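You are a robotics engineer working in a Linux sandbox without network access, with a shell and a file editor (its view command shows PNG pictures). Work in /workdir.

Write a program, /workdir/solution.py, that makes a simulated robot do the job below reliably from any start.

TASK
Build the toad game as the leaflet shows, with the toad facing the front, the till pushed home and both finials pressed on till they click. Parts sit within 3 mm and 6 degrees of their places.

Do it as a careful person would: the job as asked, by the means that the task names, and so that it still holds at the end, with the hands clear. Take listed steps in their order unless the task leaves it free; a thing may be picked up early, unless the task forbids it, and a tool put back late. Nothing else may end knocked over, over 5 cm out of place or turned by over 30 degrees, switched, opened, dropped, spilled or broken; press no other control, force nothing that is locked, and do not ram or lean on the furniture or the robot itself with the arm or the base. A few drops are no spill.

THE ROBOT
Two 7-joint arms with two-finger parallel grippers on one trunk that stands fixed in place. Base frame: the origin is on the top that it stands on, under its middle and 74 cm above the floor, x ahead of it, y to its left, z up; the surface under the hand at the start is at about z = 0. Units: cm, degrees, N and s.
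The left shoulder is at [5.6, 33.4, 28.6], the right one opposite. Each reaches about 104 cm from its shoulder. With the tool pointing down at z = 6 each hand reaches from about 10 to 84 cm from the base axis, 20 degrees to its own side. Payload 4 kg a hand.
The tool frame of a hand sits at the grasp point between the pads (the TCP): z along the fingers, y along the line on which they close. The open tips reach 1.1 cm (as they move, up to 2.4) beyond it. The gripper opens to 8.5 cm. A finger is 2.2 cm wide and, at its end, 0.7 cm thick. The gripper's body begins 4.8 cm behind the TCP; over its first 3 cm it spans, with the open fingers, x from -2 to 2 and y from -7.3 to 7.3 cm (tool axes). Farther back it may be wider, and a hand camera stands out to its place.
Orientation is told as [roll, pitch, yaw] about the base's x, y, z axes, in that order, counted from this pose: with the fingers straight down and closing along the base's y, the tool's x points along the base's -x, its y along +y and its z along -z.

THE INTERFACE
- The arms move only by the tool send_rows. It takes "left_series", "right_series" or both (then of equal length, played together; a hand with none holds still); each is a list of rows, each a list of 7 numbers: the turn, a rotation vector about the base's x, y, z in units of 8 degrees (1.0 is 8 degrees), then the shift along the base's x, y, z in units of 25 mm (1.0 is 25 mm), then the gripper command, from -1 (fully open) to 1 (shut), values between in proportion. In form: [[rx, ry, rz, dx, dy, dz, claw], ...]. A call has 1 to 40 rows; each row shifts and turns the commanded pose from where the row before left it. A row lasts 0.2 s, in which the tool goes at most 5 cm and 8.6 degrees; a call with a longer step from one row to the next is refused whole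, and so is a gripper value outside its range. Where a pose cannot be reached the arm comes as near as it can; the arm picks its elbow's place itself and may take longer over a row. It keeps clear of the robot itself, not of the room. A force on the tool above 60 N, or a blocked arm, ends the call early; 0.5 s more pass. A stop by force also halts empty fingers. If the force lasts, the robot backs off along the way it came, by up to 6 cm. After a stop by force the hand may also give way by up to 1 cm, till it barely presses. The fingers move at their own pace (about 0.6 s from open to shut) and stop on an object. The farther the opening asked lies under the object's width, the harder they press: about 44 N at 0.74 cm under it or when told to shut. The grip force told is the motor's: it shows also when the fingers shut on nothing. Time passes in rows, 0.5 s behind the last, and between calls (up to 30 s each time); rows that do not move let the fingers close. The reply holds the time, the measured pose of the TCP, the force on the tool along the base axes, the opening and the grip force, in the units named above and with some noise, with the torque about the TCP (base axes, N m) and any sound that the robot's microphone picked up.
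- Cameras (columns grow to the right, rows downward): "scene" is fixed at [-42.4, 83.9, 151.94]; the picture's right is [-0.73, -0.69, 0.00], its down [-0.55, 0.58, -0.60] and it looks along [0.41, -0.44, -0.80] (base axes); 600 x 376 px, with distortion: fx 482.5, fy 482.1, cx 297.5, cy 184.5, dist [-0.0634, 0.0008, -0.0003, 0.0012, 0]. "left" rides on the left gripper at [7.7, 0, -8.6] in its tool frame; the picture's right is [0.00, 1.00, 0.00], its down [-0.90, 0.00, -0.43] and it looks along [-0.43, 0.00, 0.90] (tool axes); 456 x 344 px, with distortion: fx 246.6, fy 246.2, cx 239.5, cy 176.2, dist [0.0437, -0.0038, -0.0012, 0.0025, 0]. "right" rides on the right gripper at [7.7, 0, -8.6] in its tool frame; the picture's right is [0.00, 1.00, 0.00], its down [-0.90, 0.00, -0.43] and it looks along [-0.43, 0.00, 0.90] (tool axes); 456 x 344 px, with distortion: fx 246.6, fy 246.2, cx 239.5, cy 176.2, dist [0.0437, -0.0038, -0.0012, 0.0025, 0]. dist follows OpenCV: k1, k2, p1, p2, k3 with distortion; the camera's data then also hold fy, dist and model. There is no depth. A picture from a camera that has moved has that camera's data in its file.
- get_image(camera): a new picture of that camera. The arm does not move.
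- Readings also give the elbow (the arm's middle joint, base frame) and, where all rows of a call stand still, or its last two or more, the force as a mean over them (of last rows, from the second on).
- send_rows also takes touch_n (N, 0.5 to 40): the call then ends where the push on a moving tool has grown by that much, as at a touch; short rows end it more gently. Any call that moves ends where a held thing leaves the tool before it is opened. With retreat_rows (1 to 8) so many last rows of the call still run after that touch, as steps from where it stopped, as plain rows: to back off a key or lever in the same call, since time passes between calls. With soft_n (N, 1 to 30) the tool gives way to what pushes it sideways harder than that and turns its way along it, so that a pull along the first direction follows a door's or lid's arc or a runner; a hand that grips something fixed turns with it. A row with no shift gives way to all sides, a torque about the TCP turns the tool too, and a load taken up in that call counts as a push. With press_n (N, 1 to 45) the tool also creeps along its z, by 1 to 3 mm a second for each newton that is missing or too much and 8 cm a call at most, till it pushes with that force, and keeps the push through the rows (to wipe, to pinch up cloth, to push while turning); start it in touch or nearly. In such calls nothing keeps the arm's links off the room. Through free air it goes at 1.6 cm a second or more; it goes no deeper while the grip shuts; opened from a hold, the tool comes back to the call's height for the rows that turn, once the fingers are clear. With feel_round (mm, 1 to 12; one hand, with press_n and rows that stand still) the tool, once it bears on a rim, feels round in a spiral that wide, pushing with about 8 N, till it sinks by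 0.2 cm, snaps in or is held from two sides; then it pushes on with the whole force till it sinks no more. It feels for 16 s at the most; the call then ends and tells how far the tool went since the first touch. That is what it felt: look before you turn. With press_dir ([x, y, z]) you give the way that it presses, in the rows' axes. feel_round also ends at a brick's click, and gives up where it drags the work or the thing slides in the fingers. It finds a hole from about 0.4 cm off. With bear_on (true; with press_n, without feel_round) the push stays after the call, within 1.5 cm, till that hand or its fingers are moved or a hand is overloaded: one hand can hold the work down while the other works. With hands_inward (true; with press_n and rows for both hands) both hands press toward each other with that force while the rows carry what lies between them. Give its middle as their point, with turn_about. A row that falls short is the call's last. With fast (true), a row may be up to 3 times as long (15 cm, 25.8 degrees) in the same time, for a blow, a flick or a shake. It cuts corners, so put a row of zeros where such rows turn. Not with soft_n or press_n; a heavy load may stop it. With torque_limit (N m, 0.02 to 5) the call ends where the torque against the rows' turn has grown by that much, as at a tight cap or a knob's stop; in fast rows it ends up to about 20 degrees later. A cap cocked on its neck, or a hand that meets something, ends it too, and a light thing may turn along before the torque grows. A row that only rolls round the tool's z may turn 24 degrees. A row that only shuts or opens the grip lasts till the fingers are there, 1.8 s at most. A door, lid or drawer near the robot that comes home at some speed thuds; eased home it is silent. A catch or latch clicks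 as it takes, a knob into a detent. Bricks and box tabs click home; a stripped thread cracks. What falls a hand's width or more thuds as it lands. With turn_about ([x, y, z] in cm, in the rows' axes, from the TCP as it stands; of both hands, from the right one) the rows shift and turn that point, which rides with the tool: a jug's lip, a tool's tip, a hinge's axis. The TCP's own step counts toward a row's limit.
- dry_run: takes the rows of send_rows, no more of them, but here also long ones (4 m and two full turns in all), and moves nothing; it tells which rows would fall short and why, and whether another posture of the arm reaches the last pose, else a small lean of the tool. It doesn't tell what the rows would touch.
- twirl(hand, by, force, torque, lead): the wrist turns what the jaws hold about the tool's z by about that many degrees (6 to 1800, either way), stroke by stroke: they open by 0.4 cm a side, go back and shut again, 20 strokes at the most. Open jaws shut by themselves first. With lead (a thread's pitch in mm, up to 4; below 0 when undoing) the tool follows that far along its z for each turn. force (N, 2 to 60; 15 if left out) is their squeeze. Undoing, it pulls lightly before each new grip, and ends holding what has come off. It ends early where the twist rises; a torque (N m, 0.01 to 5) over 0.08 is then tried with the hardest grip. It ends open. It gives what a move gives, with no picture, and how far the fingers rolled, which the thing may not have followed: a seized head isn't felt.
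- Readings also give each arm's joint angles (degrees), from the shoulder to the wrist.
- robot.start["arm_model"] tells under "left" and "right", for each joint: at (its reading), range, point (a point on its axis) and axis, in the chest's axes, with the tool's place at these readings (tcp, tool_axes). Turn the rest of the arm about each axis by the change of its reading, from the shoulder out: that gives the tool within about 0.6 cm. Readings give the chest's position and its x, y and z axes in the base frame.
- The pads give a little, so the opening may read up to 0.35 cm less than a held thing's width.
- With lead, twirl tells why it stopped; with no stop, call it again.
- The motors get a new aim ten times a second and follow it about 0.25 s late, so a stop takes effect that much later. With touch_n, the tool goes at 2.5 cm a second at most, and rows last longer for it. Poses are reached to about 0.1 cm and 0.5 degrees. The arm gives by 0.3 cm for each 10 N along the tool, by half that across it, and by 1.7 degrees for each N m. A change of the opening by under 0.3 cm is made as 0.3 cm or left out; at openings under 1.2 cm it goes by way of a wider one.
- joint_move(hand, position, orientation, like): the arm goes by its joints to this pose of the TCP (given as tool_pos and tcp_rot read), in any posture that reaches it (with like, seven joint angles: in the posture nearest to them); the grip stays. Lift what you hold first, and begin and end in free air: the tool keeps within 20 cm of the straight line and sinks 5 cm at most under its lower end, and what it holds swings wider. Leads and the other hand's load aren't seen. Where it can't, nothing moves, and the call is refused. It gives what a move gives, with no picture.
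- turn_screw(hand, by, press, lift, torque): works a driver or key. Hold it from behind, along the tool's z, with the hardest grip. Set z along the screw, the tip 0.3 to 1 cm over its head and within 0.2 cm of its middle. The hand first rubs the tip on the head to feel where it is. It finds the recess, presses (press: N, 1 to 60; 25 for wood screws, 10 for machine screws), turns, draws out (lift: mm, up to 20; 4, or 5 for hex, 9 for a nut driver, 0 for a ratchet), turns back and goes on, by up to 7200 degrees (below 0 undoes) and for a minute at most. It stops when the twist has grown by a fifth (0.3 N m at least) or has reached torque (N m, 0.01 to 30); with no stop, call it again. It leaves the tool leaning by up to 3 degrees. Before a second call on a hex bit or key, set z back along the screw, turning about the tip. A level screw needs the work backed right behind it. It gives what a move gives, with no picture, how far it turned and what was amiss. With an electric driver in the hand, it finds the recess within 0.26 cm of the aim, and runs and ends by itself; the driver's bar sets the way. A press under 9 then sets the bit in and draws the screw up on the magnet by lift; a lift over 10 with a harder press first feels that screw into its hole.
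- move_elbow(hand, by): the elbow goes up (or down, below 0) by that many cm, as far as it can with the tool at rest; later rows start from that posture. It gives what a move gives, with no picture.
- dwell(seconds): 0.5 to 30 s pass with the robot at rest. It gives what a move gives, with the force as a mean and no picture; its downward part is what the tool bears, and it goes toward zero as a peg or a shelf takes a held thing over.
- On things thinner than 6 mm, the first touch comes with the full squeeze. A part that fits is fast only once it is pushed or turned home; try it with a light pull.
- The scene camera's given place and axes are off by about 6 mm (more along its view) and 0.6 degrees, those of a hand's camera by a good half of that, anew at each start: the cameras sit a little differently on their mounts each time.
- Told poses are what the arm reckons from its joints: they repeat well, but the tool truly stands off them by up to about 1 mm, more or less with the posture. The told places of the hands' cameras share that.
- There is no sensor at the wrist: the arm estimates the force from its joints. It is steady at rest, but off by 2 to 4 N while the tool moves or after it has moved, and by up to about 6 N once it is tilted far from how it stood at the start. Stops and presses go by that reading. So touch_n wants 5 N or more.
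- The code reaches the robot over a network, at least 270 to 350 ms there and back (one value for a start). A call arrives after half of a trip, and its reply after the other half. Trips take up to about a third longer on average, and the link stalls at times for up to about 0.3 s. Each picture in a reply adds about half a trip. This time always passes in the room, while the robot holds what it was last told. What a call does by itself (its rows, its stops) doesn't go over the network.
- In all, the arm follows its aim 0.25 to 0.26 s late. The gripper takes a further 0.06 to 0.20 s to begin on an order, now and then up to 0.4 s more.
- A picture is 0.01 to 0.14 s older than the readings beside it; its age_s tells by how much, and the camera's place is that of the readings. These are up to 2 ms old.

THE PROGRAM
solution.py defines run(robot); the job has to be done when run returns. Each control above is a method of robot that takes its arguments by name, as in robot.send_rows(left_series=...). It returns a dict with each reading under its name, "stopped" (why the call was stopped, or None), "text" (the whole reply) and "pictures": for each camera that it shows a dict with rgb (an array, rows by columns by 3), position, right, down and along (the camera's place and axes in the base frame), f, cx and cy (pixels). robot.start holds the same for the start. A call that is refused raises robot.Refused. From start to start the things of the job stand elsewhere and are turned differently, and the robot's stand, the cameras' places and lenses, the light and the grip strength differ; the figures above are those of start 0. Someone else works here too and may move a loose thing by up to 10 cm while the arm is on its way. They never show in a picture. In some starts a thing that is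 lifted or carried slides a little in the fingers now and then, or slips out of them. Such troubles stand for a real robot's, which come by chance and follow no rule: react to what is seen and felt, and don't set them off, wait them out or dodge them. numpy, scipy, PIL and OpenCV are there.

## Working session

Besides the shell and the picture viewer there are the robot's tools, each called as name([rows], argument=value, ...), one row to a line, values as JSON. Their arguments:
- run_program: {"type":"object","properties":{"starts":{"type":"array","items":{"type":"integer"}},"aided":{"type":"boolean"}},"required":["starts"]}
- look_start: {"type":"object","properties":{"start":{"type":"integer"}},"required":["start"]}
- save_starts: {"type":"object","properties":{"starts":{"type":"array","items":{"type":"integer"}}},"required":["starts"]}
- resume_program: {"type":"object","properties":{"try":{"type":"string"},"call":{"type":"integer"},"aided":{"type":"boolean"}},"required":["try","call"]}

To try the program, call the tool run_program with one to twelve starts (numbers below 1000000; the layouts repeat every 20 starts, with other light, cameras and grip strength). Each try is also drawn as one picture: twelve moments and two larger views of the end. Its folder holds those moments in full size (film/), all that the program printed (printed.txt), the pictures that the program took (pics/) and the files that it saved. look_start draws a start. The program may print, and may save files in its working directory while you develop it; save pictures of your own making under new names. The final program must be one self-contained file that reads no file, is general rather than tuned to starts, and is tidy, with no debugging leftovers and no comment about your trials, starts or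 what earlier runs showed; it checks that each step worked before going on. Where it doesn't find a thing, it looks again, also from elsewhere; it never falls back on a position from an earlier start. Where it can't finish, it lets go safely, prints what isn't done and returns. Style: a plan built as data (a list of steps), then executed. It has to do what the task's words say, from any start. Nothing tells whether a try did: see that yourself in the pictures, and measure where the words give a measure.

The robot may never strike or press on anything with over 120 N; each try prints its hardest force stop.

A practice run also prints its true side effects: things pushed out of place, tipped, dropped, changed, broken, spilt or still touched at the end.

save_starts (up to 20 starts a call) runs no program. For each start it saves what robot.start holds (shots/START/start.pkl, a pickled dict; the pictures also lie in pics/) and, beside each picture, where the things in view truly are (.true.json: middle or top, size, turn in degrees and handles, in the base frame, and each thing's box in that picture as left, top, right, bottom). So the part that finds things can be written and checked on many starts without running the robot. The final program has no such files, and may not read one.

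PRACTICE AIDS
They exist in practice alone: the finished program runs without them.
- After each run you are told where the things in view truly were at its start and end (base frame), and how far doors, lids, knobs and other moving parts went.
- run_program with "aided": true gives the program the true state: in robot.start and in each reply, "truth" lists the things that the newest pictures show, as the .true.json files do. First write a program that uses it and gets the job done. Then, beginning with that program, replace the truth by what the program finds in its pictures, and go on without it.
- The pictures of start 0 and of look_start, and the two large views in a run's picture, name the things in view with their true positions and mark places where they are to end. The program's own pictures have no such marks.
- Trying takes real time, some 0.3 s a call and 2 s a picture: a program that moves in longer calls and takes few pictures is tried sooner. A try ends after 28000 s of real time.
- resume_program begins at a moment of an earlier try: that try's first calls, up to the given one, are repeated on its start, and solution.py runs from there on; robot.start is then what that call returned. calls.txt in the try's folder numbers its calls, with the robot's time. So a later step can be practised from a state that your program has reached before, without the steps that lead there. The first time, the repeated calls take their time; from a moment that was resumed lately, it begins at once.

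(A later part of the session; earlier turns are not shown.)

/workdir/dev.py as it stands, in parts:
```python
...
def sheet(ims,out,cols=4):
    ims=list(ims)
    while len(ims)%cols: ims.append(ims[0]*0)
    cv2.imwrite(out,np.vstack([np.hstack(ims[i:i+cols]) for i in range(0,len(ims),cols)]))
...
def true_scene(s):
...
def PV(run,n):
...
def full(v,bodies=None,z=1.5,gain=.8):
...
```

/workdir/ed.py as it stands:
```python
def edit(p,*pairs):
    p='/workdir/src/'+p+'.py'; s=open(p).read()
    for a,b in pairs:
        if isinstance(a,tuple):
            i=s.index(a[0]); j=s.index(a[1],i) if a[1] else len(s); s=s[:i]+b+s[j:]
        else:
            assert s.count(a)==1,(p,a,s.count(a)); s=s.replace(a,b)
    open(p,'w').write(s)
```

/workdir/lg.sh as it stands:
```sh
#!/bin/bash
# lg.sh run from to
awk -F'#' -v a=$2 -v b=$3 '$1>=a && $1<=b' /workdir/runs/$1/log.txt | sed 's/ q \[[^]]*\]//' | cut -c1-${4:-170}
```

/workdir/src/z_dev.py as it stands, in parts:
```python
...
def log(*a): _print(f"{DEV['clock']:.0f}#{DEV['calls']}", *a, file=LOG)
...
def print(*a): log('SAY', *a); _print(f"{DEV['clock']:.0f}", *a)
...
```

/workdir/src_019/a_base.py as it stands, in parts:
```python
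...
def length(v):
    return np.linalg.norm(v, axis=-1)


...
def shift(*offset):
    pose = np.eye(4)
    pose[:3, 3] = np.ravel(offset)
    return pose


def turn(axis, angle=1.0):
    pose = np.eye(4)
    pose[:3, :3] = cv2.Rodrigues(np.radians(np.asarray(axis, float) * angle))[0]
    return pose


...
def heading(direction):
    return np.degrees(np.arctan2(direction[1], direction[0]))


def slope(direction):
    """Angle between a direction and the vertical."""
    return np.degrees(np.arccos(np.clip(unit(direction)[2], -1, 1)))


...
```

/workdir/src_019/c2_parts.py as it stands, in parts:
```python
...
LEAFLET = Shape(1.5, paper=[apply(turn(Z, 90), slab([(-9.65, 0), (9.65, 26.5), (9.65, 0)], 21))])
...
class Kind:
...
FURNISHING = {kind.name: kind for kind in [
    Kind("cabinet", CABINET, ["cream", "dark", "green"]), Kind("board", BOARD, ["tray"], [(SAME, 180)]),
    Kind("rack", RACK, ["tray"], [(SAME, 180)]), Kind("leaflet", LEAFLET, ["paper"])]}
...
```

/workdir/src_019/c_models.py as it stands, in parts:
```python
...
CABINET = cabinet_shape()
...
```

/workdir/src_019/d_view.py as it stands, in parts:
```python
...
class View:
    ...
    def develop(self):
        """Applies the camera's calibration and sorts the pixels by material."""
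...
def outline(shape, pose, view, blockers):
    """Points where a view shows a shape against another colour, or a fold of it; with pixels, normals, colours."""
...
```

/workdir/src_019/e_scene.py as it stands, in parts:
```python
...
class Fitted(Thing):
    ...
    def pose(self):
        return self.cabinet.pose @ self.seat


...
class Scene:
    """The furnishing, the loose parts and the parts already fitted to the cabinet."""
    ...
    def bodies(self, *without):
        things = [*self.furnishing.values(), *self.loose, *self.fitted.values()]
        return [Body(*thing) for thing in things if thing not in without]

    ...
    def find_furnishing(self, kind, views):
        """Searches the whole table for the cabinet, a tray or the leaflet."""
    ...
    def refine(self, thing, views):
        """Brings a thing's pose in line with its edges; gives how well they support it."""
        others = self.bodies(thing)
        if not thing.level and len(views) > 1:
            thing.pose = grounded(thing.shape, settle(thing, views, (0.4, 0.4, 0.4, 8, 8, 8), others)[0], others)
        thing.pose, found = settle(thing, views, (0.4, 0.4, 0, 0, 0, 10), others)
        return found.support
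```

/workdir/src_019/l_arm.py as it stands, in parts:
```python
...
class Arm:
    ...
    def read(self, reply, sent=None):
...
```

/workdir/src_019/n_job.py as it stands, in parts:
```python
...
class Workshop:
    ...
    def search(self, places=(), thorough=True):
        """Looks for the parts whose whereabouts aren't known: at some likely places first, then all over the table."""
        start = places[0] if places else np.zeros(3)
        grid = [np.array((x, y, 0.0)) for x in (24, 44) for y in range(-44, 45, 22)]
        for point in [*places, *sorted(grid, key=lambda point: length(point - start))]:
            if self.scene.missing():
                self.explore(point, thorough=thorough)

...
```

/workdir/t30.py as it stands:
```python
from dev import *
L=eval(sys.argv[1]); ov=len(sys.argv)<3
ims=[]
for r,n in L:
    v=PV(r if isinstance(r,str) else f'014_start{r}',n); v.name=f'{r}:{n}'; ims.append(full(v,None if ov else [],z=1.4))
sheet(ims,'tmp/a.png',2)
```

```bash
cd /workdir && cat > t87.py <<'EOF'
import re,glob,numpy as np
R={}
for run in sorted(glob.glob('runs/01[6-9]_*')):
    h=[]
    for l in open(run+'/log.txt'):
        m=re.search(r'feel<height \d+ \[.*?\] e \[(.*?)\]',l)
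        if m: h.append(round(-float(m[1].split()[2])-.7,2))
        if 'press<press' in l and 'press_n' in l: h.append(re.search(r'press_n=(\d+)',l)[1]+('s' if 'snap' in l else ''))
        m=re.search(r'======== (.*) (True|False)',l)
        if m or 'SAY' in l:
            if h and m: R.setdefault(m[1].split()[-1] if 'back' not in m[1] else 'back',[]).append((run[5:],h))
            h=[]
for k,v in R.items():
    first=np.array([h[0] for _,h in v]); last=np.array([h[-1] for _,h in v])
    print(k,len(v),'first',np.percentile(first,[0,5,50,95,100]),'last',np.percentile(last,[0,5,50,95,100]))
    for r,h in v:
        if (k!='finial' and abs(h[0])>.15) or abs(h[-1])>.15 or (k=='finial' and not any('s' in str(x) for x in h)): print('   ',r,h)
EOF
python t87.py; ./lg.sh 019_start114 0 2000 | grep -B14 -A22 "cabinet isn't" | cut -c1-190
```

```text
back 44 first [-0.1    -0.0685 -0.04   -0.01    0.01  ] last [-0.11  -0.077 -0.03  -0.01   0.02 ]
wall 83 first [-0.11 -0.08 -0.03  0.    2.87] last [-0.09  -0.079 -0.03   0.     0.3  ]
    018_start72 [2.67, -0.05, -0.03, -0.04, '12', -0.03, -0.03]
    019_start110 [2.87, 2.82, '12', -0.03, -0.02]
    019_start118 [0.29, 0.3, '12', 0.3]
finial 75 first [-0.05  -0.013  0.09   0.15   0.16 ] last [-0.12  -0.09  -0.03   0.033  0.05 ]
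    016_start42 [-0.04, -0.04, '25', -0.04, -0.04, '45', -0.07]
    016_start43 [-0.01, -0.01, '25', 0.02, '45', 0.03]
    016_start51 [-0.02, -0.02, '25', -0.02, '45', -0.02]
    017_start61 [0.09, 0.03, -0.02, '25', -0.02, '45', -0.03]
    017_start73 [0.05, 0.0, '25', -0.02, '45', -0.03]
    018_start64 [-0.05, -0.04, '25', -0.05, '45', -0.05]
    018_start76 [0.04, 0.0, '25', -0.01, '45', -0.01]
    018_start76 [-0.01, -0.04, '25', -0.02, -0.02, '45', -0.03]
    018_start86 [0.09, 0.06, '25', -0.01, '45', -0.01]
    019_start114 [0.04, -0.03, -0.03, '25', -0.04, -0.05, '45', -0.04]
720#370 LOOK 63 r pick_up<dev_pick 
720#370    measure till refine<confirm [0.06 0.01 0.00 0.00 0.00 0.09 0.00 0.00] sup 0.71
722#371 r set_fingers<pick_up 1 [47.06 4.02 11.29] e [0.00 0.02 -0.03] 0.2 F [0 -0 2] g 3.23 
724#372 r close_in<pick_up 4 [47.15 4.10 6.12] e [0.04 -0.04 -0.03] 0.1 F [0 1 2] g 3.23 
726#373 r feel<pick_up 6 [47.14 4.08 3.20] e [0.05 -0.02 0.08] 0.1 F [-1 1 3] g 3.23 
727#374 r set_fingers<pick_up 1 [47.15 4.09 3.24] e [0.01 -0.02 -0.00] 0.1 F [-1 1 2] g 1.6 
729#375 r pick_up<dev_pick 4 [47.17 4.11 5.74] e [-0.01 -0.03 -0.00] 0.1 F [-0 2 0] g 1.6 
730#376 r pick_up<dev_pick 4 [47.15 4.11 10.78] e [0.01 -0.01 -0.04] 0.1 F [-0 0 -1] g 1.6 
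730#377 LOOK 64 r deliver<advance true-est [-0.03 0.12 0.04] tilt 0/0.1 yaw -90.0/-89.8
730#377    held till moved [0.12 0.03 0.11] [-0.0 0.1 0.3] sup 0.69 true-est [-0.09 0.12 -0.12] tilt 0/0.1 yaw -90.0/-90.1
736#378 r transit<dev_transit 16 [26.79 16.03 21.96] e [-0.01 0.09 0.04] 0.2 F [1 0 0] g 1.6 
737#379 r transit<dev_transit 1 [26.78 16.13 19.12] e [0.00 -0.01 -0.05] 0.2 F [-1 0 0] g 1.6 
737#380 LOOK 65 r sight<slide_in true-est [0.00 0.07 -0.14] tilt 0/0.2 yaw -167.0/-166.7
737#380    measure cabinet track_cabinet<sight [0.02 -0.09 0.00 0.00 0.00 0.26 0.00 0.00] sup 0.15
737#380 SAY till: the cabinet isn't where it was
744#381 r transit<dev_transit 25 [30.95 -0.91 37.98] e [-0.14 -0.05 0.02] 0.3 F [-0 2 0] g 1.6 
744#382 LOOK 66 r view<find_cabinet true-est [-0.10 -0.07 -0.14] tilt 8/7.9 yaw 0.0/-0.1
748#383 r transit<dev_transit 13 [30.85 -0.93 37.93] e [-0.04 -0.03 0.07] 0.3 F [1 1 0] g 1.6 
748#384 LOOK 67 r view<find_cabinet true-est [-0.16 0.05 -0.09] tilt 8/7.9 yaw -90.0/-90.1
748#384    find_furnishing cabinet False 
752#385 r transit<dev_transit 13 [31.94 5.09 37.93] e [0.06 -0.09 0.07] 0.1 F [0 1 1] g 1.6 
752#386 LOOK 68 r view<find_cabinet true-est [-0.21 -0.08 -0.17] tilt 8/8.2 yaw 0.0/-0.3
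756#387 r transit<dev_transit 13 [31.99 5.07 37.97] e [0.01 -0.07 0.03] 0.2 F [-0 1 -0] g 1.6 
756#388 LOOK 69 r view<find_cabinet true-est [-0.11 0.05 -0.14] tilt 8/8.0 yaw -90.0/-90.2
756#388    find_furnishing cabinet False (1.1s)
761#389 r transit<dev_transit 13 [31.96 -12.01 37.94] e [0.04 0.01 0.06] 0.2 F [0 2 0] g 1.6 
761#390 LOOK 70 r view<find_cabinet true-est [-0.11 -0.10 -0.16] tilt 8/8.2 yaw 0.0/-0.4
765#391 r transit<dev_transit 13 [32.01 -11.96 37.94] e [-0.01 -0.04 0.06] 0.4 F [-0 1 -0] g 1.6 
765#392 LOOK 71 r view<find_cabinet true-est [-0.13 0.03 -0.07] tilt 8/8.0 yaw -90.0/-89.9
765#392    find_furnishing cabinet False (1.7s)
770#393 r transit<dev_transit 11 [32.91 -50.12 35.95] e [0.09 0.12 0.05] 0.1 F [-0 1 -1] g 1.6 
777#394 l transit<dev_transit 25 [32.05 24.02 38.05] e [-0.05 -0.02 -0.05] 0.2 F [-2 -0 -1] g 8.53 
777#395 LOOK 72 l view<find_cabinet 
781#396 l transit<dev_transit 13 [32.05 23.98 38.04] e [-0.05 0.02 -0.04] 0.4 F [-0 1 -1] g 8.53 
781#397 LOOK 73 l view<find_cabinet 
781#397    find_furnishing cabinet False (2.6s)
781#397 SAY till: the cabinet can't be found
```

```bash
cd /workdir && for r in 016_start42 016_start43 016_start51 017_start61 017_start73 018_start64 018_start76 018_start86 019_start114; do echo $r; grep -E "snap|click|==== .*finial" runs/$r/log.txt | cut -c1-60,150-330; done; OMP_NUM_THREADS=1 python t30.py "[('019_start114',n) for n in (65,66,72,73)]"
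```

```text
016_start42
532#282    advance ======== left finial True (3.3s)
541#287 r press<press 6 press_n=25 [35.33 8.11 20.50] e [0.0
546#291    advance ======== left finial True 
608#317    advance ======== right finial False (7.4s)
651#343 l press<set_in 3 press_n=10 feel_round=2 [15.75 6.60ch: [0.23, 0.05, -0.8] heard: snap stopped in row 3 (left hand): it sank and bears again, or is held from two sides; the commanded pose is now the measured one
660#351    advance ======== right finial True (3.0s)
680#364    advance ======== right finial True 
016_start43
540#284    advance ======== left finial True (3.2s)
555#292 r press<press 6 press_n=45 [29.75 19.26 20.62] e [-0
562#297    advance ======== left finial True 
607#318    advance ======== right finial False (4.6s)
647#339 r press<set_in 3 press_n=10 feel_round=2 [48.65 13.8ouch: [-0.09, 0.32, -0.81] heard: snap stopped in row 3 (right hand): it sank and bears again, or is held from two sides; the commanded pose is now the measured one
658#347    advance ======== right finial True (2.2s)
678#359    advance ======== right finial True 
016_start51
563#281 r feel<set_in 2 [29.76 -11.40 17.61] e [0.03 0.05 -0
570#287    advance ======== left finial True (3.3s)
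589#299    advance ======== left finial True 
626#323    advance ======== right finial True (1.7s)
636#328 r press<press 6 press_n=25 [27.73 8.37 20.60] e [0.0
641#332    advance ======== right finial True 
017_start61
688#347    advance ======== left finial True (2.4s)
696#351 r feel<height 2 [26.86 18.25 20.70] e [0.04 -0.00 -0
708#360    advance ======== left finial True 
770#389    advance ======== right finial True (2.2s)
780#394 r press<press 6 press_n=25 [46.68 20.06 20.58] e [-0
785#398    advance ======== right finial True 
017_start73
843#402    advance ======== left finial True (2.4s)
850#405 r feel<height 10 [21.94 5.66 20.72] e [-0.02 -0.04 -
862#414    advance ======== left finial True 
903#440    advance ======== right finial True (1.7s)
913#445 r press<press 6 press_n=25 [38.40 16.16 20.61] e [-0
918#449    advance ======== right finial True 
018_start64
752#375 r feel<set_in 3 [37.93 -4.21 17.53] e [-0.03 0.02 -1
759#381    advance ======== left finial True (3.4s)
779#393    advance ======== left finial True 
821#420    advance ======== right finial True (1.7s)
831#425 r press<press 6 press_n=25 [18.73 -1.79 20.58] e [-0
836#429    advance ======== right finial True 
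018_start76
1214#561    advance ======== left finial True (2.5s)
1221#564 r feel<height 10 [38.82 -5.93 20.71] e [-0.08 -0.02
1234#573    advance ======== left finial True 
1278#603    advance ======== right finial True (1.6s)
1284#606 r feel<height 10 [19.02 -6.07 20.66] e [0.00 -0.00 
1298#616    advance ======== right finial True 
018_start86
789#383    advance ======== left finial True (2.4s)
798#388 r press<press 6 press_n=25 [41.69 0.99 20.60] e [0.0
804#392    advance ======== left finial True 
848#422    advance ======== right finial True (1.6s)
856#426 r feel<height 2 [21.89 1.78 20.73] e [0.01 -0.02 -0.
867#434    advance ======== right finial True 
019_start114
594#296    advance ======== left finial True (2.7s)
603#301 r press<press 6 press_n=25 [42.03 -6.27 20.57] e [-0
608#305    advance ======== left finial True 
650#332    advance ======== right finial True (1.8s)
656#335 r feel<height 10 [23.16 -11.00 20.71] e [-0.05 -0.00
671#346    advance ======== right finial True 
```

View /workdir/tmp/a.png

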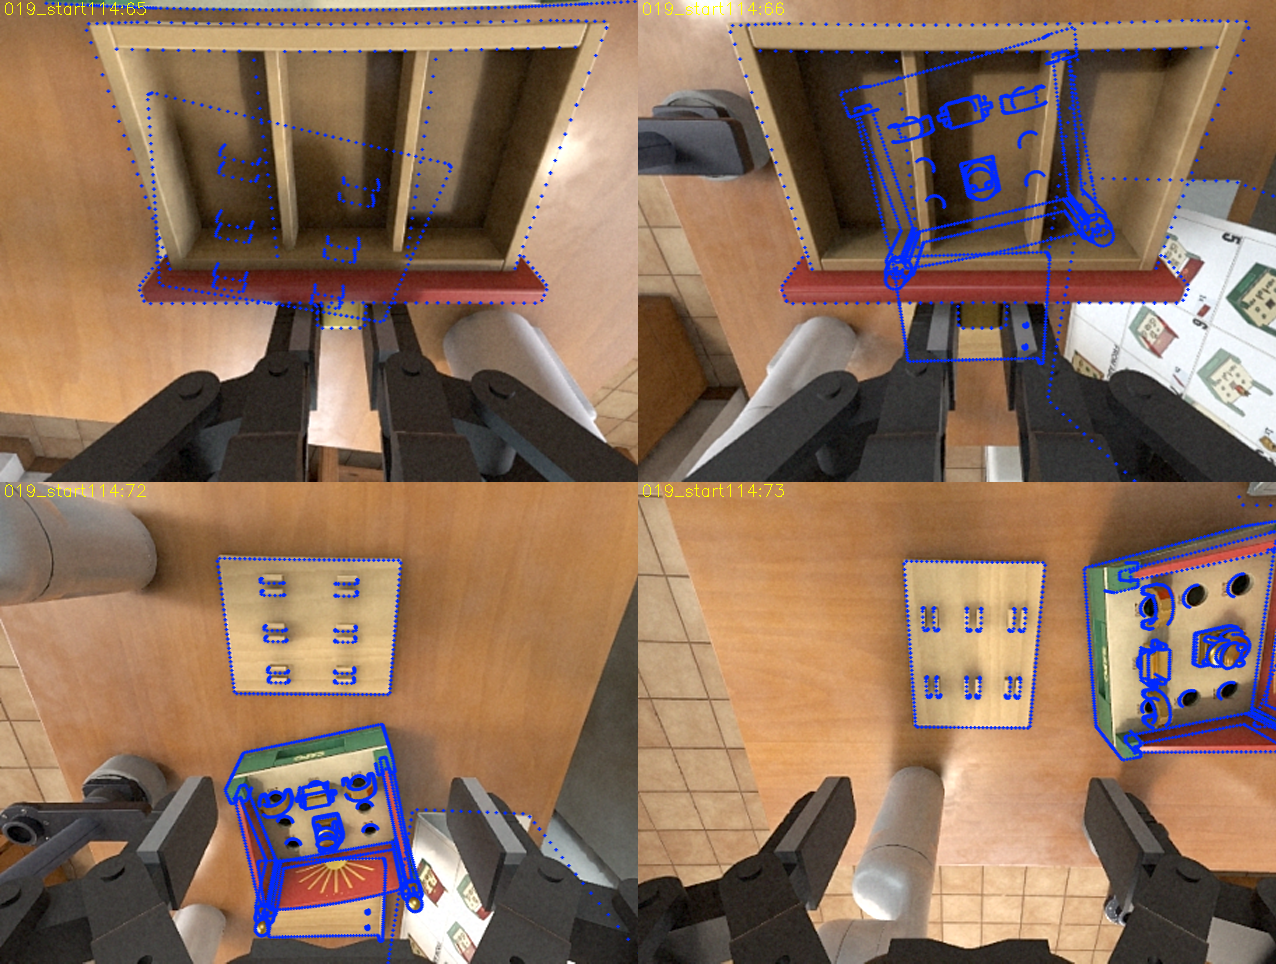

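```bash
cd /workdir && cat > t88.py <<'EOF'
from dev import *
import re
for run in sorted(glob.glob('runs/01[6-9]_*')):
    L=open(run+'/log.txt').read().split('\n'); out=[]
    for i,l in enumerate(L):
        m=re.search(r'LOOK (\d+) . (sight<slide_in|sight<enter|slide_in<deliver)',l)
        if m and 'measure cabinet' in L[i+1]:
            v=PV(run[5:],int(m[1])); sc=v.scene; c=sc.furnishing['cabinet']
            n=len(outline(CABINET,c.pose,v,[*v.hand,*sc.bodies(c)])[0])
            e=np.array(re.search(r'\[(.*?)\]',L[i+1])[1].split(),float)
            out.append(f"{m[1]}:{m[2][-5:]} n{n} s{L[i+1].split()[-1]} d{length(e[:2]):.2f}")
            lean=slope(-v.tool[:3,2])
    if out: print(run[5:],f'{lean:.0f}',' | '.join(out))
EOF
OMP_NUM_THREADS=1 python t88.py | cut -c1-200
```

```text
016_start43 0 62:de_in n60 s0.45 d0.12 | 64:enter n29 s0.92 d0.05 | 65:liver n75 s0.63 d0.07
016_start45 1 69:de_in n72 s1.03 d0.13 | 71:de_in n117 s0.31 d0.13 | 73:enter n24 s0.91 d0.01 | 74:liver n53 s0.55 d0.06
016_start46 9 75:de_in n73 s1.01 d0.10 | 77:enter n28 s0.89 d0.03 | 78:liver n88 s0.56 d0.02
016_start47 2 75:de_in n73 s1.01 d0.10 | 77:de_in n116 s0.43 d0.13 | 79:enter n27 s0.93 d0.01 | 80:liver n69 s0.44 d0.07
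016_start48 5 69:de_in n72 s1.05 d0.04 | 71:enter n25 s0.92 d0.03 | 72:liver n55 s0.68 d0.12
016_start49 1 81:de_in n37 s0.67 d0.10 | 83:enter n30 s0.92 d0.02 | 84:liver n77 s0.54 d0.04
016_start50 8 65:de_in n72 s0.41 d0.12 | 67:enter n26 s0.86 d0.01 | 68:liver n64 s0.35 d0.06
016_start51 9 65:de_in n73 s0.95 d0.06 | 67:enter n25 s0.92 d0.03 | 68:liver n63 s0.63 d0.01
016_start55 1 68:de_in n26 s0.83 d0.20 | 70:enter n27 s0.93 d0.01 | 71:liver n64 s0.58 d0.08
016_start59 10 68:de_in n70 s0.85 d0.11 | 70:enter n26 s0.82 d0.04 | 71:liver n72 s0.32 d0.05
017_start61 9 73:de_in n71 s0.94 d0.03 | 75:enter n26 s0.90 d0.04 | 76:liver n70 s0.55 d0.10
017_start62 9 79:de_in n71 s1.01 d0.16 | 81:enter n25 s0.83 d0.01 | 82:liver n66 s0.36 d0.04
017_start65 10 77:de_in n74 s1.02 d0.07 | 79:enter n25 s0.92 d0.00 | 80:liver n57 s0.44 d0.05
017_start70 2 79:de_in n139 s0.41 d0.12 | 81:enter n30 s0.93 d0.06 | 82:liver n77 s0.60 d0.09
017_start73 9 85:de_in n72 s0.91 d0.13 | 87:enter n26 s0.82 d0.04 | 88:liver n72 s0.48 d0.05
017_start74 2 82:de_in n38 s0.61 d0.05 | 84:enter n27 s0.87 d0.05 | 85:liver n67 s0.57 d0.08
017_start78 11 73:de_in n172 s0.82 d0.12 | 75:enter n32 s0.34 d0.14 | 76:liver n101 s0.56 d0.08
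018_start64 10 99:de_in n139 s0.83 d0.14 | 101:enter n27 s0.81 d0.17 | 102:liver n86 s0.70 d0.20
018_start68 8 80:de_in n71 s1.04 d0.10 | 82:enter n24 s0.92 d0.00 | 83:liver n58 s0.57 d0.11
018_start73 8 94:de_in n73 s0.89 d0.12 | 96:enter n26 s0.79 d0.04 | 97:liver n70 s0.42 d0.08
018_start76 9 127:de_in n73 s1.03 d0.09 | 129:enter n25 s0.93 d0.01 | 130:liver n55 s0.51 d0.03
018_start83 2 75:de_in n39 s0.68 d0.07 | 77:enter n30 s0.94 d0.00 | 78:liver n78 s0.53 d0.01
018_start86 9 86:de_in n73 s1.01 d0.04 | 88:de_in n71 s0.99 d0.09 | 90:de_in n72 s0.99 d0.08 | 92:enter n25 s0.89 d0.00 | 93:liver n75 s0.45 d0.01
018_start91 8 91:de_in n76 s0.94 d0.16 | 93:enter n29 s0.90 d0.07
018_start95 1 109:de_in n43 s0.70 d0.09 | 111:enter n29 s0.91 d0.00 | 112:liver n74 s0.57 d0.05
019_start102 2 69:de_in n28 s0.79 d0.23 | 71:enter n27 s0.92 d0.03 | 72:liver n66 s0.55 d0.08
019_start103 2 69:de_in n25 s0.73 d0.19 | 71:enter n26 s0.93 d0.03 | 72:liver n70 s0.57 d0.04
019_start105 10 61:de_in n111 s1.00 d0.04 | 63:enter n24 s0.91 d0.03 | 64:liver n63 s0.48 d0.04
019_start107 1 82:de_in n27 s0.87 d0.07 | 84:enter n26 s0.92 d0.09 | 85:liver n65 s0.48 d0.09
019_start109 9 93:de_in n72 s0.87 d0.12 | 95:enter n24 s0.78 d0.00 | 96:liver n66 s0.46 d0.06
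019_start110 1 64:de_in n24 s0.84 d0.05 | 66:enter n26 s0.87 d0.04 | 67:liver n60 s0.54 d0.01
019_start112 8 89:de_in n77 s1.01 d0.14 | 91:enter n27 s0.93 d0.02 | 92:liver n74 s0.53 d0.04
019_start114 9 65:de_in n56 s0.15 d0.09 | 77:de_in n106 s0.44 d0.17 | 79:enter n23 s0.81 d0.01 | 80:liver n54 s0.47 d0.02
019_start115 1 75:de_in n44 s0.71 d0.09 | 77:enter n28 s0.92 d0.03 | 78:liver n73 s0.54 d0.05
019_start118 1 74:de_in n34 s0.57 d0.16 | 76:enter n28 s0.92 d0.01 | 77:liver n75 s0.46 d0.04
019_start119 9 84:de_in n72 s1.03 d0.07 | 86:enter n25 s0.83 d0.01 | 87:liver n48 s0.26 d0.04
```

```bash
cd /workdir && grep -B2 "cabinet isn't" runs/01[4-9]_start*/log.txt | cut -c1-200; grep -B2 -E "a part isn't where|a part has been moved" runs/01[4-9]_start*/log.txt | grep -v LOOK | cut -c1-190 | head -60
```

```text
runs/014_start29/log.txt-629#306 LOOK 58 r deliver<advance 
runs/014_start29/log.txt-629#306    measure cabinet track_cabinet<inspect [-0.00 0.03 0.02] sup 0.26
runs/014_start29/log.txt:629#306 SAY left finial: the cabinet isn't where it was
--
runs/014_start29/log.txt-951#459    measure cabinet track_cabinet<slide_in [0.00 0.04 0.01] sup 0.29
runs/014_start29/log.txt-951#459    short_by 0.71 0.69 0.72 
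runs/014_start29/log.txt:951#459 SAY till: the cabinet isn't where it was
--
runs/017_start74/log.txt-174#62 LOOK 17 r sight<set_in true-est [-0.03 0.09 -0.06] tilt 0/0.1 yaw -166.0/-166.4
runs/017_start74/log.txt-174#62    measure cabinet track_cabinet<sight [-0.03 0.29 0.00 0.00 0.00 -0.38 0.00 0.00] sup 0.05
runs/017_start74/log.txt:174#62 SAY toad: the cabinet isn't where it was
--
runs/019_start114/log.txt-737#380 LOOK 65 r sight<slide_in true-est [0.00 0.07 -0.14] tilt 0/0.2 yaw -167.0/-166.7
runs/019_start114/log.txt-737#380    measure cabinet track_cabinet<sight [0.02 -0.09 0.00 0.00 0.00 0.26 0.00 0.00] sup 0.15
runs/019_start114/log.txt:737#380 SAY till: the cabinet isn't where it was
runs/014_start29/log.txt-705#338    gone finial True [0.12 1.00] 
runs/014_start29/log.txt-705#338    measure finial refine<confirm [0.01 -0.26 -0.06 3.51 2.89 3.22] sup 0.23
runs/014_start29/log.txt:705#338 SAY right finial: a part has been moved
--
runs/014_start29/log.txt-722#344    gone finial True [0.13 1.00] 
runs/014_start29/log.txt-722#344    measure finial refine<confirm [-0.10 -0.26 -0.07 -2.45 -2.09 3.86] sup 0.30
runs/014_start29/log.txt:722#344 SAY right finial: a part has been moved
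--
runs/014_start29/log.txt-1065#505    gone till True [-0.26 1.00] 
runs/014_start29/log.txt-1065#505    measure till refine<confirm [-0.08 0.02 -0.08] sup 0.74
runs/014_start29/log.txt:1065#505 SAY till: a part has been moved
--
runs/014_start29/log.txt-1098#516    gone till True [-0.30 1.00] 
runs/014_start29/log.txt-1098#516    measure till refine<confirm [-0.07 -0.02 -0.10] sup 0.74
runs/014_start29/log.txt:1098#516 SAY till: a part has been moved
--
runs/014_start29/log.txt-1130#527    gone till True [-0.32 1.00] 
runs/014_start29/log.txt-1130#527    measure till refine<confirm [-0.09 0.00 -0.01] sup 0.73
runs/014_start29/log.txt:1130#527 SAY till: a part has been moved
--
runs/014_start29/log.txt-1163#538    gone till True [-0.31 1.00] 
runs/014_start29/log.txt-1163#538    measure till refine<confirm [-0.09 -0.01 -0.00] sup 0.76
runs/014_start29/log.txt:1163#538 SAY till: a part has been moved
--
runs/014_start29/log.txt-1196#549    gone till True [-0.28 1.00] 
runs/014_start29/log.txt-1196#549    measure till refine<confirm [-0.08 -0.03 -0.13] sup 0.75
runs/014_start29/log.txt:1196#549 SAY till: a part has been moved
--
runs/014_start30/log.txt-664#316    gone toad True [-0.00 1.00] 
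runs/014_start30/log.txt-664#316    measure toad refine<confirm [0.08 0.17 4.33] sup 0.16
runs/014_start30/log.txt:664#316 SAY toad: a part has been moved
--
runs/014_start30/log.txt-732#343    gone toad True [-0.05 1.00] 
runs/014_start30/log.txt-732#343    measure toad refine<confirm [-0.05 0.18 0.79] sup 0.15
runs/014_start30/log.txt:732#343 SAY toad: a part has been moved
--
runs/015_start27/log.txt-791#399    measure finial refine<confirm [-0.45 -0.17 -0.39 -0.60 0.02 -1.47] sup 0.83
runs/015_start27/log.txt:791#399 SAY right finial: a part isn't where it was seen
--
runs/015_start27/log.txt-800#401    measure finial refine<confirm [0.49 0.41 0.02 0.93 1.24 1.48] sup 0.79
runs/015_start27/log.txt:800#401 SAY right finial: a part isn't where it was seen
--
runs/015_start27/log.txt-808#403    measure finial refine<confirm [-0.53 -0.37 0.03 0.47 0.51 -2.01] sup 0.79
runs/015_start27/log.txt:808#403 SAY right finial: a part isn't where it was seen
--
runs/015_start27/log.txt-817#405    measure finial refine<confirm [0.52 0.43 -0.06 -1.14 -0.17 2.04] sup 0.75
runs/015_start27/log.txt:817#405 SAY right finial: a part isn't where it was seen
--
runs/016_start50/log.txt-682#358    gone till False [0.23 1.00] 
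runs/016_start50/log.txt-682#358    measure till refine<confirm [0.17 0.05 0.00 0.00 0.00 -0.25 0.00 0.00] sup 0.17
runs/016_start50/log.txt:682#358 SAY till: a part isn't where it was seen
--
runs/016_start52/log.txt-912#429    gone finial False [0.30 1.00] 
runs/016_start52/log.txt-912#429    measure finial refine<confirm [-0.12 -0.32 0.00 0.00 0.00 -1.47 0.00 0.00] sup 0.10
runs/016_start52/log.txt:912#429 SAY left finial: a part isn't where it was seen
--
runs/017_start60/log.txt-140#46    measure toad refine<confirm [0.32 -0.13 0.00 0.00 0.00 -6.51 0.00 0.00] sup 0.17
runs/017_start60/log.txt:140#46 SAY toad: a part isn't where it was seen
--
runs/017_start60/log.txt-319#103    measure toad refine<confirm [0.01 0.27 0.00 0.00 0.00 0.39 0.00 0.00] sup 0.13
```

```bash
cd /workdir && ./lg.sh 017_start74 140 230 180 | head -40; OMP_NUM_THREADS=1 python t30.py "[('017_start74',17),('017_start74',18),('016_start50',62),('017_start60',13)]"
```

```text
141#44 r transit<dev_transit 21 [26.49 -8.33 25.06] e [-0.03 0.02 -0.06] 0.2 F [1 1 1] g 8.52 
141#45 LOOK 13 r view<views_round 
144#46 r transit<dev_transit 9 [31.76 -5.38 24.97] e [-0.11 0.07 0.03] 0.6 F [0 1 0] g 8.52 
144#47 LOOK 14 r view<views_round 
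150#48 r transit<dev_transit 25 [31.74 -17.41 25.01] e [-0.09 0.10 -0.01] 0.7 F [1 1 1] g 8.52 
150#49 LOOK 15 r view<views_round 
150#49    find_parts back wall[29.0 29.4 5.0]/0 side wall[29.0 23.9 4.6]/0 side wall[29.0 18.4 4.6]/0 till[24.1 -27.3 2.3]/0 mill[38.4 -20.9 1.9]/0 bridge[32.9 -33.4 2.7]/0 bridge[
150#49    measure toad refine<explore [-0.00 0.00 0.00 0.00 0.00 0.01 -0.02 -0.04] sup 0.62
150#49 EXPLORED views 12 15 4s
150#49 FOUND toad [33.4 -23.0 3.5] tilt 0 level true [([33.4, -22.9, 3.5], 0, -178.0)]
150#49 PICK toad right g [0] 3.6  cost 1.6 open 4.2 [33.4 -23.0 3.5] level lean 0
156#50 r transit<dev_transit 4 [33.35 -23.18 11.94] e [0.06 0.07 -0.04] 0.4 F [-0 1 0] g 8.52 
156#51 LOOK 16 r pick_up<dev_pick 
156#51    measure toad refine<confirm [0.08 0.05 0.00 0.00 0.00 -0.82 0.00 0.00] sup 0.78
158#52 r set_fingers<pick_up 1 [33.35 -23.17 11.94] e [0.03 0.02 -0.02] 0.5 F [-0 1 0] g 4.16 
159#53 r close_in<pick_up 2 [33.52 -23.06 9.02] e [-0.03 -0.00 -0.01] 0.6 F [1 0 1] g 4.16 
160#54 r close_in<pick_up 2 [33.55 -23.07 9.02] e [-0.06 0.01 -0.01] 0.6 F [1 0 1] g 4.16 
162#55 r close_in<pick_up 2 [33.53 -23.07 9.03] e [-0.04 0.01 -0.02] 0.6 F [1 -0 1] g 4.16 
163#56 r close_in<pick_up 2 [33.51 -23.08 9.01] e [-0.02 0.02 -0.00] 0.8 F [2 0 0] g 4.16 
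166#57 r feel<pick_up 11 [33.50 -23.04 3.93] e [-0.01 -0.02 -0.03] 0.1 F [1 1 1] g 4.16 
168#58 r set_fingers<pick_up 1 [33.51 -23.04 3.95] e [-0.02 -0.01 -0.04] 0.1 F [2 1 1] g 3.6 
169#59 r pick_up<dev_pick 4 [33.52 -23.03 6.43] e [-0.02 -0.02 0.00] 0.1 F [1 -0 -2] g 3.6 
171#60 r pick_up<dev_pick 4 [33.48 -23.13 11.44] e [0.03 0.09 -0.01] 0.2 F [2 1 -3] g 3.6 
174#61 r transit<dev_transit 12 [31.32 -3.41 21.91] e [0.02 -0.10 0.09] 0.4 F [1 0 -2] g 3.6 
174#62 LOOK 17 r sight<set_in true-est [-0.03 0.09 -0.06] tilt 0/0.1 yaw -166.0/-166.4
174#62    measure cabinet track_cabinet<sight [-0.03 0.29 0.00 0.00 0.00 -0.38 0.00 0.00] sup 0.05
174#62 SAY toad: the cabinet isn't where it was
180#63 r transit<dev_transit 23 [30.61 -0.93 38.10] e [0.14 -0.07 -0.10] 0.4 F [2 0 -3] g 3.6 
180#64 LOOK 18 r view<find_cabinet true-est [-0.06 -0.11 0.03] tilt 0/0.2 yaw 0.0/0.3
184#65 r transit<dev_transit 13 [30.74 -0.93 38.08] e [0.01 -0.07 -0.08] 0.5 F [2 1 -2] g 3.6 
184#66 LOOK 19 r view<find_cabinet true-est [-0.14 0.07 0.01] tilt 0/0.3 yaw -89.0/-89.6
184#66    find_furnishing cabinet [24.1 0.0 7.9] 
184#66    measure cabinet refine<find_cabinet [-0.16 -0.14 0.00 0.00 0.00 0.20 -0.07 -0.05] sup 0.94
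188#67 r transit<dev_transit 12 [24.24 -2.69 21.92] e [-0.02 -0.02 0.08] 0.2 F [1 -0 -1] g 3.6 
188#68 LOOK 20 r sight<set_in true-est [0.00 0.13 -0.05] tilt 0/0.1 yaw -174.0/-174.6
188#68    measure cabinet track_cabinet<sight [-0.00 -0.06 0.00 0.00 0.00 0.02 0.00 0.00] sup 0.80
190#69 r set_in<deliver 3 [23.77 -3.40 11.75] e [-0.10 -0.02 0.00] 0.2 F [1 1 -1] g 3.6 
193#70 r feel<set_in 6 [23.68 -3.42 10.16] e [-0.01 -0.00 -0.71] 0.3 F [1 1 -2] g 3.6 TOUCH
194#71 r feel<set_in 2 [23.71 -3.39 10.16] e [-0.04 -0.03 -0.71] 0.3 F [0 1 -2] g 3.6 TOUCH
194#71    short_by 0.61 0.60 0.62 
```

View /workdir/tmp/a.png

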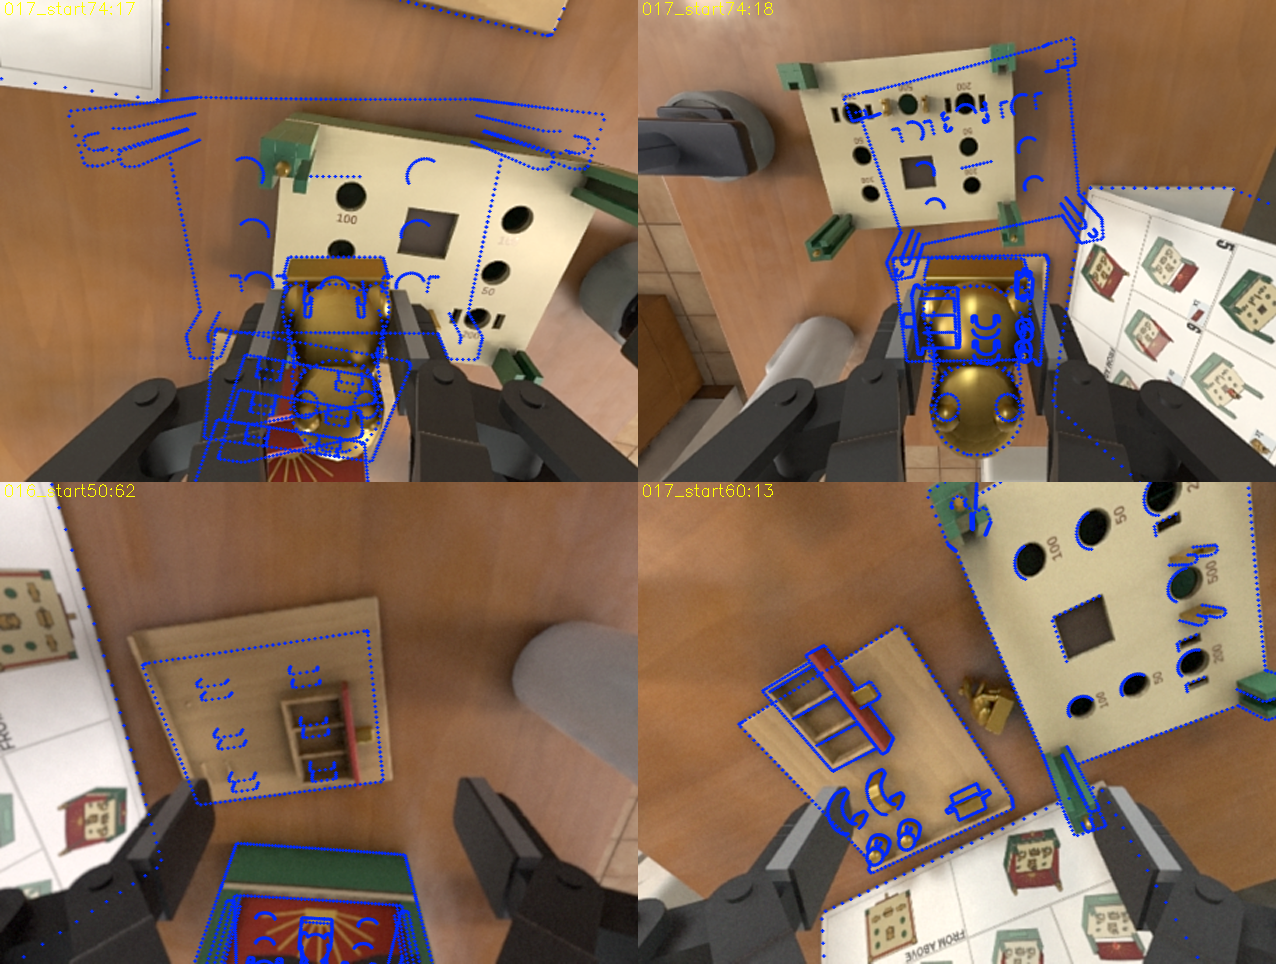

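```bash
cd /workdir && python - <<'EOF'
from ed import edit
edit('c2_parts',('Kind("leaflet", LEAFLET, ["paper"])]}','Kind("leaflet", LEAFLET, ["paper"], [(FACING_READER, 20)])]}'),
 ('FURNISHING = {kind.name','FACING_READER = turn(Z, -95)\nFURNISHING = {kind.name'))
edit('e_scene',('''        poses = [shift(x, 0, 0) @ turn(Z, angle) for angle in range(0, kind.rests[0][1], 10)]''',
'''        poses = [shift(x, 0, 0) @ turn(Z, angle) @ rest for rest, span in kind.rests for angle in range(0, span, 10)]'''))
EOF
cat > t89.py <<'EOF'
from dev import *
from multiprocessing import Pool
import re
def one(run):
    V=[PV(run,n) for n in range(1,11)]
    last=V[-1]
    cams={v.d['side']:v.camera for v in V}
    for v in V[:2]: v.camera=cams[v.d['side']]; v.develop()
    sc=Scene(); sc.furnishing={'cabinet':last.scene.furnishing['cabinet']}; tr=true_scene(int(run.split('start')[1]))
    out=run
    for name in 'board','rack','leaflet':
        sc.find_furnishing(FURNISHING[name],V[:2])
        if name not in sc.furnishing: out+=f' | {name} NO'; continue
        t=sc.furnishing[name]; T=tr.furnishing[name]
        def err(): return f"{length((t.middle-T.middle)[:2]):.1f}/{(heading(t.pose[:3,0])-heading(T.pose[:3,0])+90)%180-90:.0f}"
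        e=err(); s=sc.refine(t,V[:2]); out+=f' | {name} {e} > {err()} s{s:.2f}'
    return out
if __name__=='__main__':
    for o in Pool(2).map(one,[r[5:] for r in sorted(glob.glob('runs/01[679]_*'))]+['018_start'+s for s in '81 83 86 87 91 95'.split()]): print(o)
EOF
OMP_NUM_THREADS=1 python t89.py
```

```text
multiprocessing.pool.RemoteTraceback: 
"""
Traceback (most recent call last):
  File "/workdir/t89.py", line 14, in one
    t=sc.furnishing[name]; T=tr.furnishing[name]
                             ~~~~~~~~~~~~~^^^^^^
KeyError: 'rack'
"""

The above exception was the direct cause of the following exception:

Traceback (most recent call last):
  File "/workdir/t89.py", line 19, in <module>
    for o in Pool(2).map(one,[r[5:] for r in sorted(glob.glob('runs/01[679]_*'))]+['018_start'+s for s in '81 83 86 87 91 95'.split()]): print(o)
             ~~~~~~~~~~~^^^^^^^^^^^^^^^^^^^^^^^^^^^^^^^^^^^^^^^^^^^^^^^^^^^^^^^^^^^^^^^^^^^^^^^^^^^^^^^^^^^^^^^^^^^^^^^^^^^^^^^^^^^^^^^
KeyError: 'rack'
```

```bash
cd /workdir && sed -i "s/t=sc.furnishing\[name\]; T=tr.furnishing\[name\]/t=sc.furnishing[name]; T=tr.furnishing.get(name,t)/" t89.py && OMP_NUM_THREADS=1 python t89.py
```

```text
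016_start42 | board 0.1/1 > 0.5/1 s0.93 | rack 0.5/-1 > 0.7/-0 s0.55 | leaflet 0.2/-0 > 0.3/0 s0.85
016_start43 | board 0.4/-0 > 0.6/0 s0.67 | rack 0.2/0 > 0.1/0 s0.85 | leaflet 0.4/3 > 0.4/0 s0.49
016_start45 | board 0.3/-0 > 0.1/-0 s0.94 | rack 0.2/0 > 0.1/0 s0.86 | leaflet 0.6/-1 > 0.5/-1 s0.67
016_start46 | board 0.2/-0 > 0.6/0 s0.70 | rack 0.1/0 > 0.0/-0 s0.98 | leaflet 0.1/1 > 0.1/1 s0.84
016_start47 | board 0.2/1 > 0.6/1 s0.86 | rack 0.1/0 > 0.1/-0 s0.92 | leaflet 0.6/1 > 0.5/0 s0.75
016_start48 | board 0.3/-0 > 0.7/0 s0.66 | rack 0.1/0 > 0.2/0 s0.93 | leaflet 0.4/2 > 0.6/0 s0.77
016_start49 | board 0.3/-0 > 0.3/-0 s0.90 | rack 0.2/0 > 0.3/-0 s0.96 | leaflet 0.3/-1 > 0.3/0 s0.69
016_start50 | board 53.7/-8 > 54.3/-8 s0.47 | rack 52.0/9 > 51.5/8 s0.45 | leaflet 0.1/1 > 0.3/-0 s0.75
016_start51 | board 0.1/-0 > 0.0/1 s0.97 | rack 0.0/0 > 0.0/0 s0.89 | leaflet 0.4/2 > 0.3/0 s0.79
016_start52 | board 0.1/0 > 0.5/-0 s0.81 | rack 0.0/0 > 0.0/0 s0.70 | leaflet 0.6/0 > 0.5/-0 s0.60
016_start55 | board 0.3/-0 > 0.5/0 s0.71 | rack 0.1/0 > 0.6/-0 s0.87 | leaflet 0.5/0 > 0.5/0 s0.74
016_start59 | board 0.2/-0 > 0.1/-0 s0.98 | rack 0.2/0 > 0.6/0 s0.87 | leaflet 0.2/-0 > 0.5/0 s0.75
017_start60 | board 0.2/-0 > 0.4/0 s0.81 | rack 0.5/1 > 0.3/0 s0.72 | leaflet 0.7/-1 > 0.5/-0 s0.59
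017_start61 | board 0.1/-0 > 0.8/0 s0.65 | rack 0.2/0 > 0.4/-0 s0.67 | leaflet 1.3/1 > 0.7/-0 s0.37
017_start62 | board 0.3/1 > 0.3/0 s0.93 | rack 0.7/0 > 0.7/-0 s0.62 | leaflet 0.6/-1 > 0.2/-0 s0.76
017_start64 | board 0.3/1 > 0.6/1 s0.80 | rack 0.1/0 > 0.1/0 s1.02 | leaflet 0.4/0 > 0.3/-0 s0.88
017_start65 | board 0.3/-0 > 0.7/0 s0.89 | rack 0.2/0 > 0.3/0 s0.97 | leaflet 0.4/1 > 0.3/-0 s0.79
017_start68 | board 0.3/-0 > 0.5/1 s0.79 | rack 0.1/0 > 0.0/-0 s0.87 | leaflet 0.3/2 > 0.4/1 s0.75
017_start70 | board 0.1/-0 > 0.7/-0 s0.67 | rack 0.1/1 > 0.7/1 s0.69 | leaflet 0.5/1 > 0.6/-0 s0.69
017_start72 | board 0.3/0 > 0.0/0 s0.87 | rack 0.0/0 > 0.0/0 s0.79 | leaflet 0.9/-4 > 0.7/0 s0.71
017_start73 | board 0.1/-1 > 0.5/0 s0.84 | rack 0.2/0 > 0.1/-0 s0.98 | leaflet 0.5/-0 > 0.5/-0 s0.78
017_start74 | board 0.0/0 > 0.0/0 s0.56 | rack 0.0/0 > 0.0/0 s0.63 | leaflet 0.5/4 > 0.3/0 s0.50
017_start76 | board 0.2/-1 > 0.1/-0 s0.82 | rack 0.1/0 > 0.0/0 s1.00 | leaflet 0.2/2 > 0.3/0 s0.75
017_start78 | board 0.2/1 > 0.1/0 s0.96 | rack 1.0/0 > 1.0/1 s0.71 | leaflet 0.4/0 > 0.6/0 s0.77
019_start102 | board 0.1/1 > 0.7/1 s0.95 | rack 0.5/-1 > 0.8/0 s0.63 | leaflet 0.4/-1 > 0.2/0 s0.66
019_start103 | board 0.2/-0 > 0.6/0 s0.86 | rack 0.3/-1 > 0.2/0 s0.87 | leaflet 0.5/3 > 0.5/-0 s0.77
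019_start105 | board 0.3/-0 > 0.6/-0 s0.87 | rack 0.3/0 > 0.4/0 s0.93 | leaflet 1.6/-1 > 0.7/-1 s0.63
019_start107 | board 0.1/-1 > 0.7/0 s0.86 | rack 0.3/1 > 0.5/-0 s0.76 | leaflet 0.4/2 > 0.6/0 s0.81
019_start109 | board 0.1/-1 > 0.3/0 s0.88 | rack 0.2/0 > 0.3/0 s0.92 | leaflet 0.1/-0 > 0.4/0 s0.70
019_start110 | board 0.2/-0 > 0.3/-0 s0.80 | rack 0.2/-1 > 1.0/1 s0.57 | leaflet 0.5/1 > 0.7/-0 s0.70
019_start112 | board 0.1/1 > 0.1/0 s0.84 | rack 0.0/0 > 0.0/0 s0.87 | leaflet 1.0/-4 > 0.6/0 s0.66
019_start114 | board 0.0/0 > 0.0/0 s0.51 | rack 0.0/0 > 0.0/0 s0.52 | leaflet 0.7/4 > 1.1/2 s0.45
019_start115 | board 0.4/-0 > 0.6/0 s0.74 | rack 0.1/0 > 0.2/0 s0.91 | leaflet 0.5/0 > 0.4/1 s0.65
019_start117 | board 0.2/-0 > 0.5/-0 s0.68 | rack 0.2/0 > 1.2/-0 s0.81 | leaflet 2.8/10 > 2.3/7 s0.23
019_start118 | board 0.1/1 > 0.4/1 s0.86 | rack 0.5/-1 > 0.3/0 s0.72 | leaflet 0.7/0 > 0.5/0 s0.78
019_start119 | board 0.2/-0 > 0.1/-0 s1.00 | rack 0.3/0 > 0.4/1 s0.70 | leaflet 0.2/1 > 0.6/1 s0.73
018_start81 | board 0.4/-0 > 0.2/-0 s0.56 | rack 0.2/0 > 0.1/0 s0.83 | leaflet 0.4/-0 > 0.3/-0 s0.74
018_start83 | board 0.4/-0 > 0.8/0 s0.78 | rack 0.2/0 > 0.1/0 s0.76 | leaflet 0.4/1 > 0.3/-0 s0.70
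018_start86 | board 0.2/-0 > 0.6/0 s0.78 | rack 0.1/0 > 0.1/-0 s0.99 | leaflet 0.3/1 > 0.3/-0 s0.66
018_start87 | board 0.2/-0 > 0.8/0 s0.97 | rack 0.1/0 > 0.1/0 s0.98 | leaflet 0.4/2 > 0.6/0 s0.84
018_start91 | board 0.4/1 > 0.4/1 s0.94 | rack 0.0/0 > 0.0/0 s0.82 | leaflet 0.5/1 > 0.4/0 s0.47
018_start95 | board 0.4/-0 > 0.5/0 s0.85 | rack 0.2/0 > 0.3/0 s0.92 | leaflet 0.5/0 > 0.5/0 s0.74
```

```bash
cd /workdir && cat > t90.py <<'EOF'
from dev import *
ims=[]
for run in '019_start117','016_start50':
    V=[PV(run,n) for n in range(1,11)]; cams={v.d['side']:v.camera for v in V}
    for v in V[:2]: v.camera=cams[v.d['side']]; v.develop()
    sc=Scene(); sc.furnishing={'cabinet':V[-1].scene.furnishing['cabinet']}
    for name in 'board','rack','leaflet': sc.find_furnishing(FURNISHING[name],V[:2])
    for v in V[:2]:
        ims.append(full(v,sc.bodies(),z=1)); c=v.chance['paper' if '117' in run else 'tray']*v.open
        ims.append(np.uint8(255*np.clip(c,0,1))[...,None].repeat(3,2))
sheet(ims,'tmp/a.png',2)
EOF
OMP_NUM_THREADS=1 python t90.py
```

```text
(no output)
```

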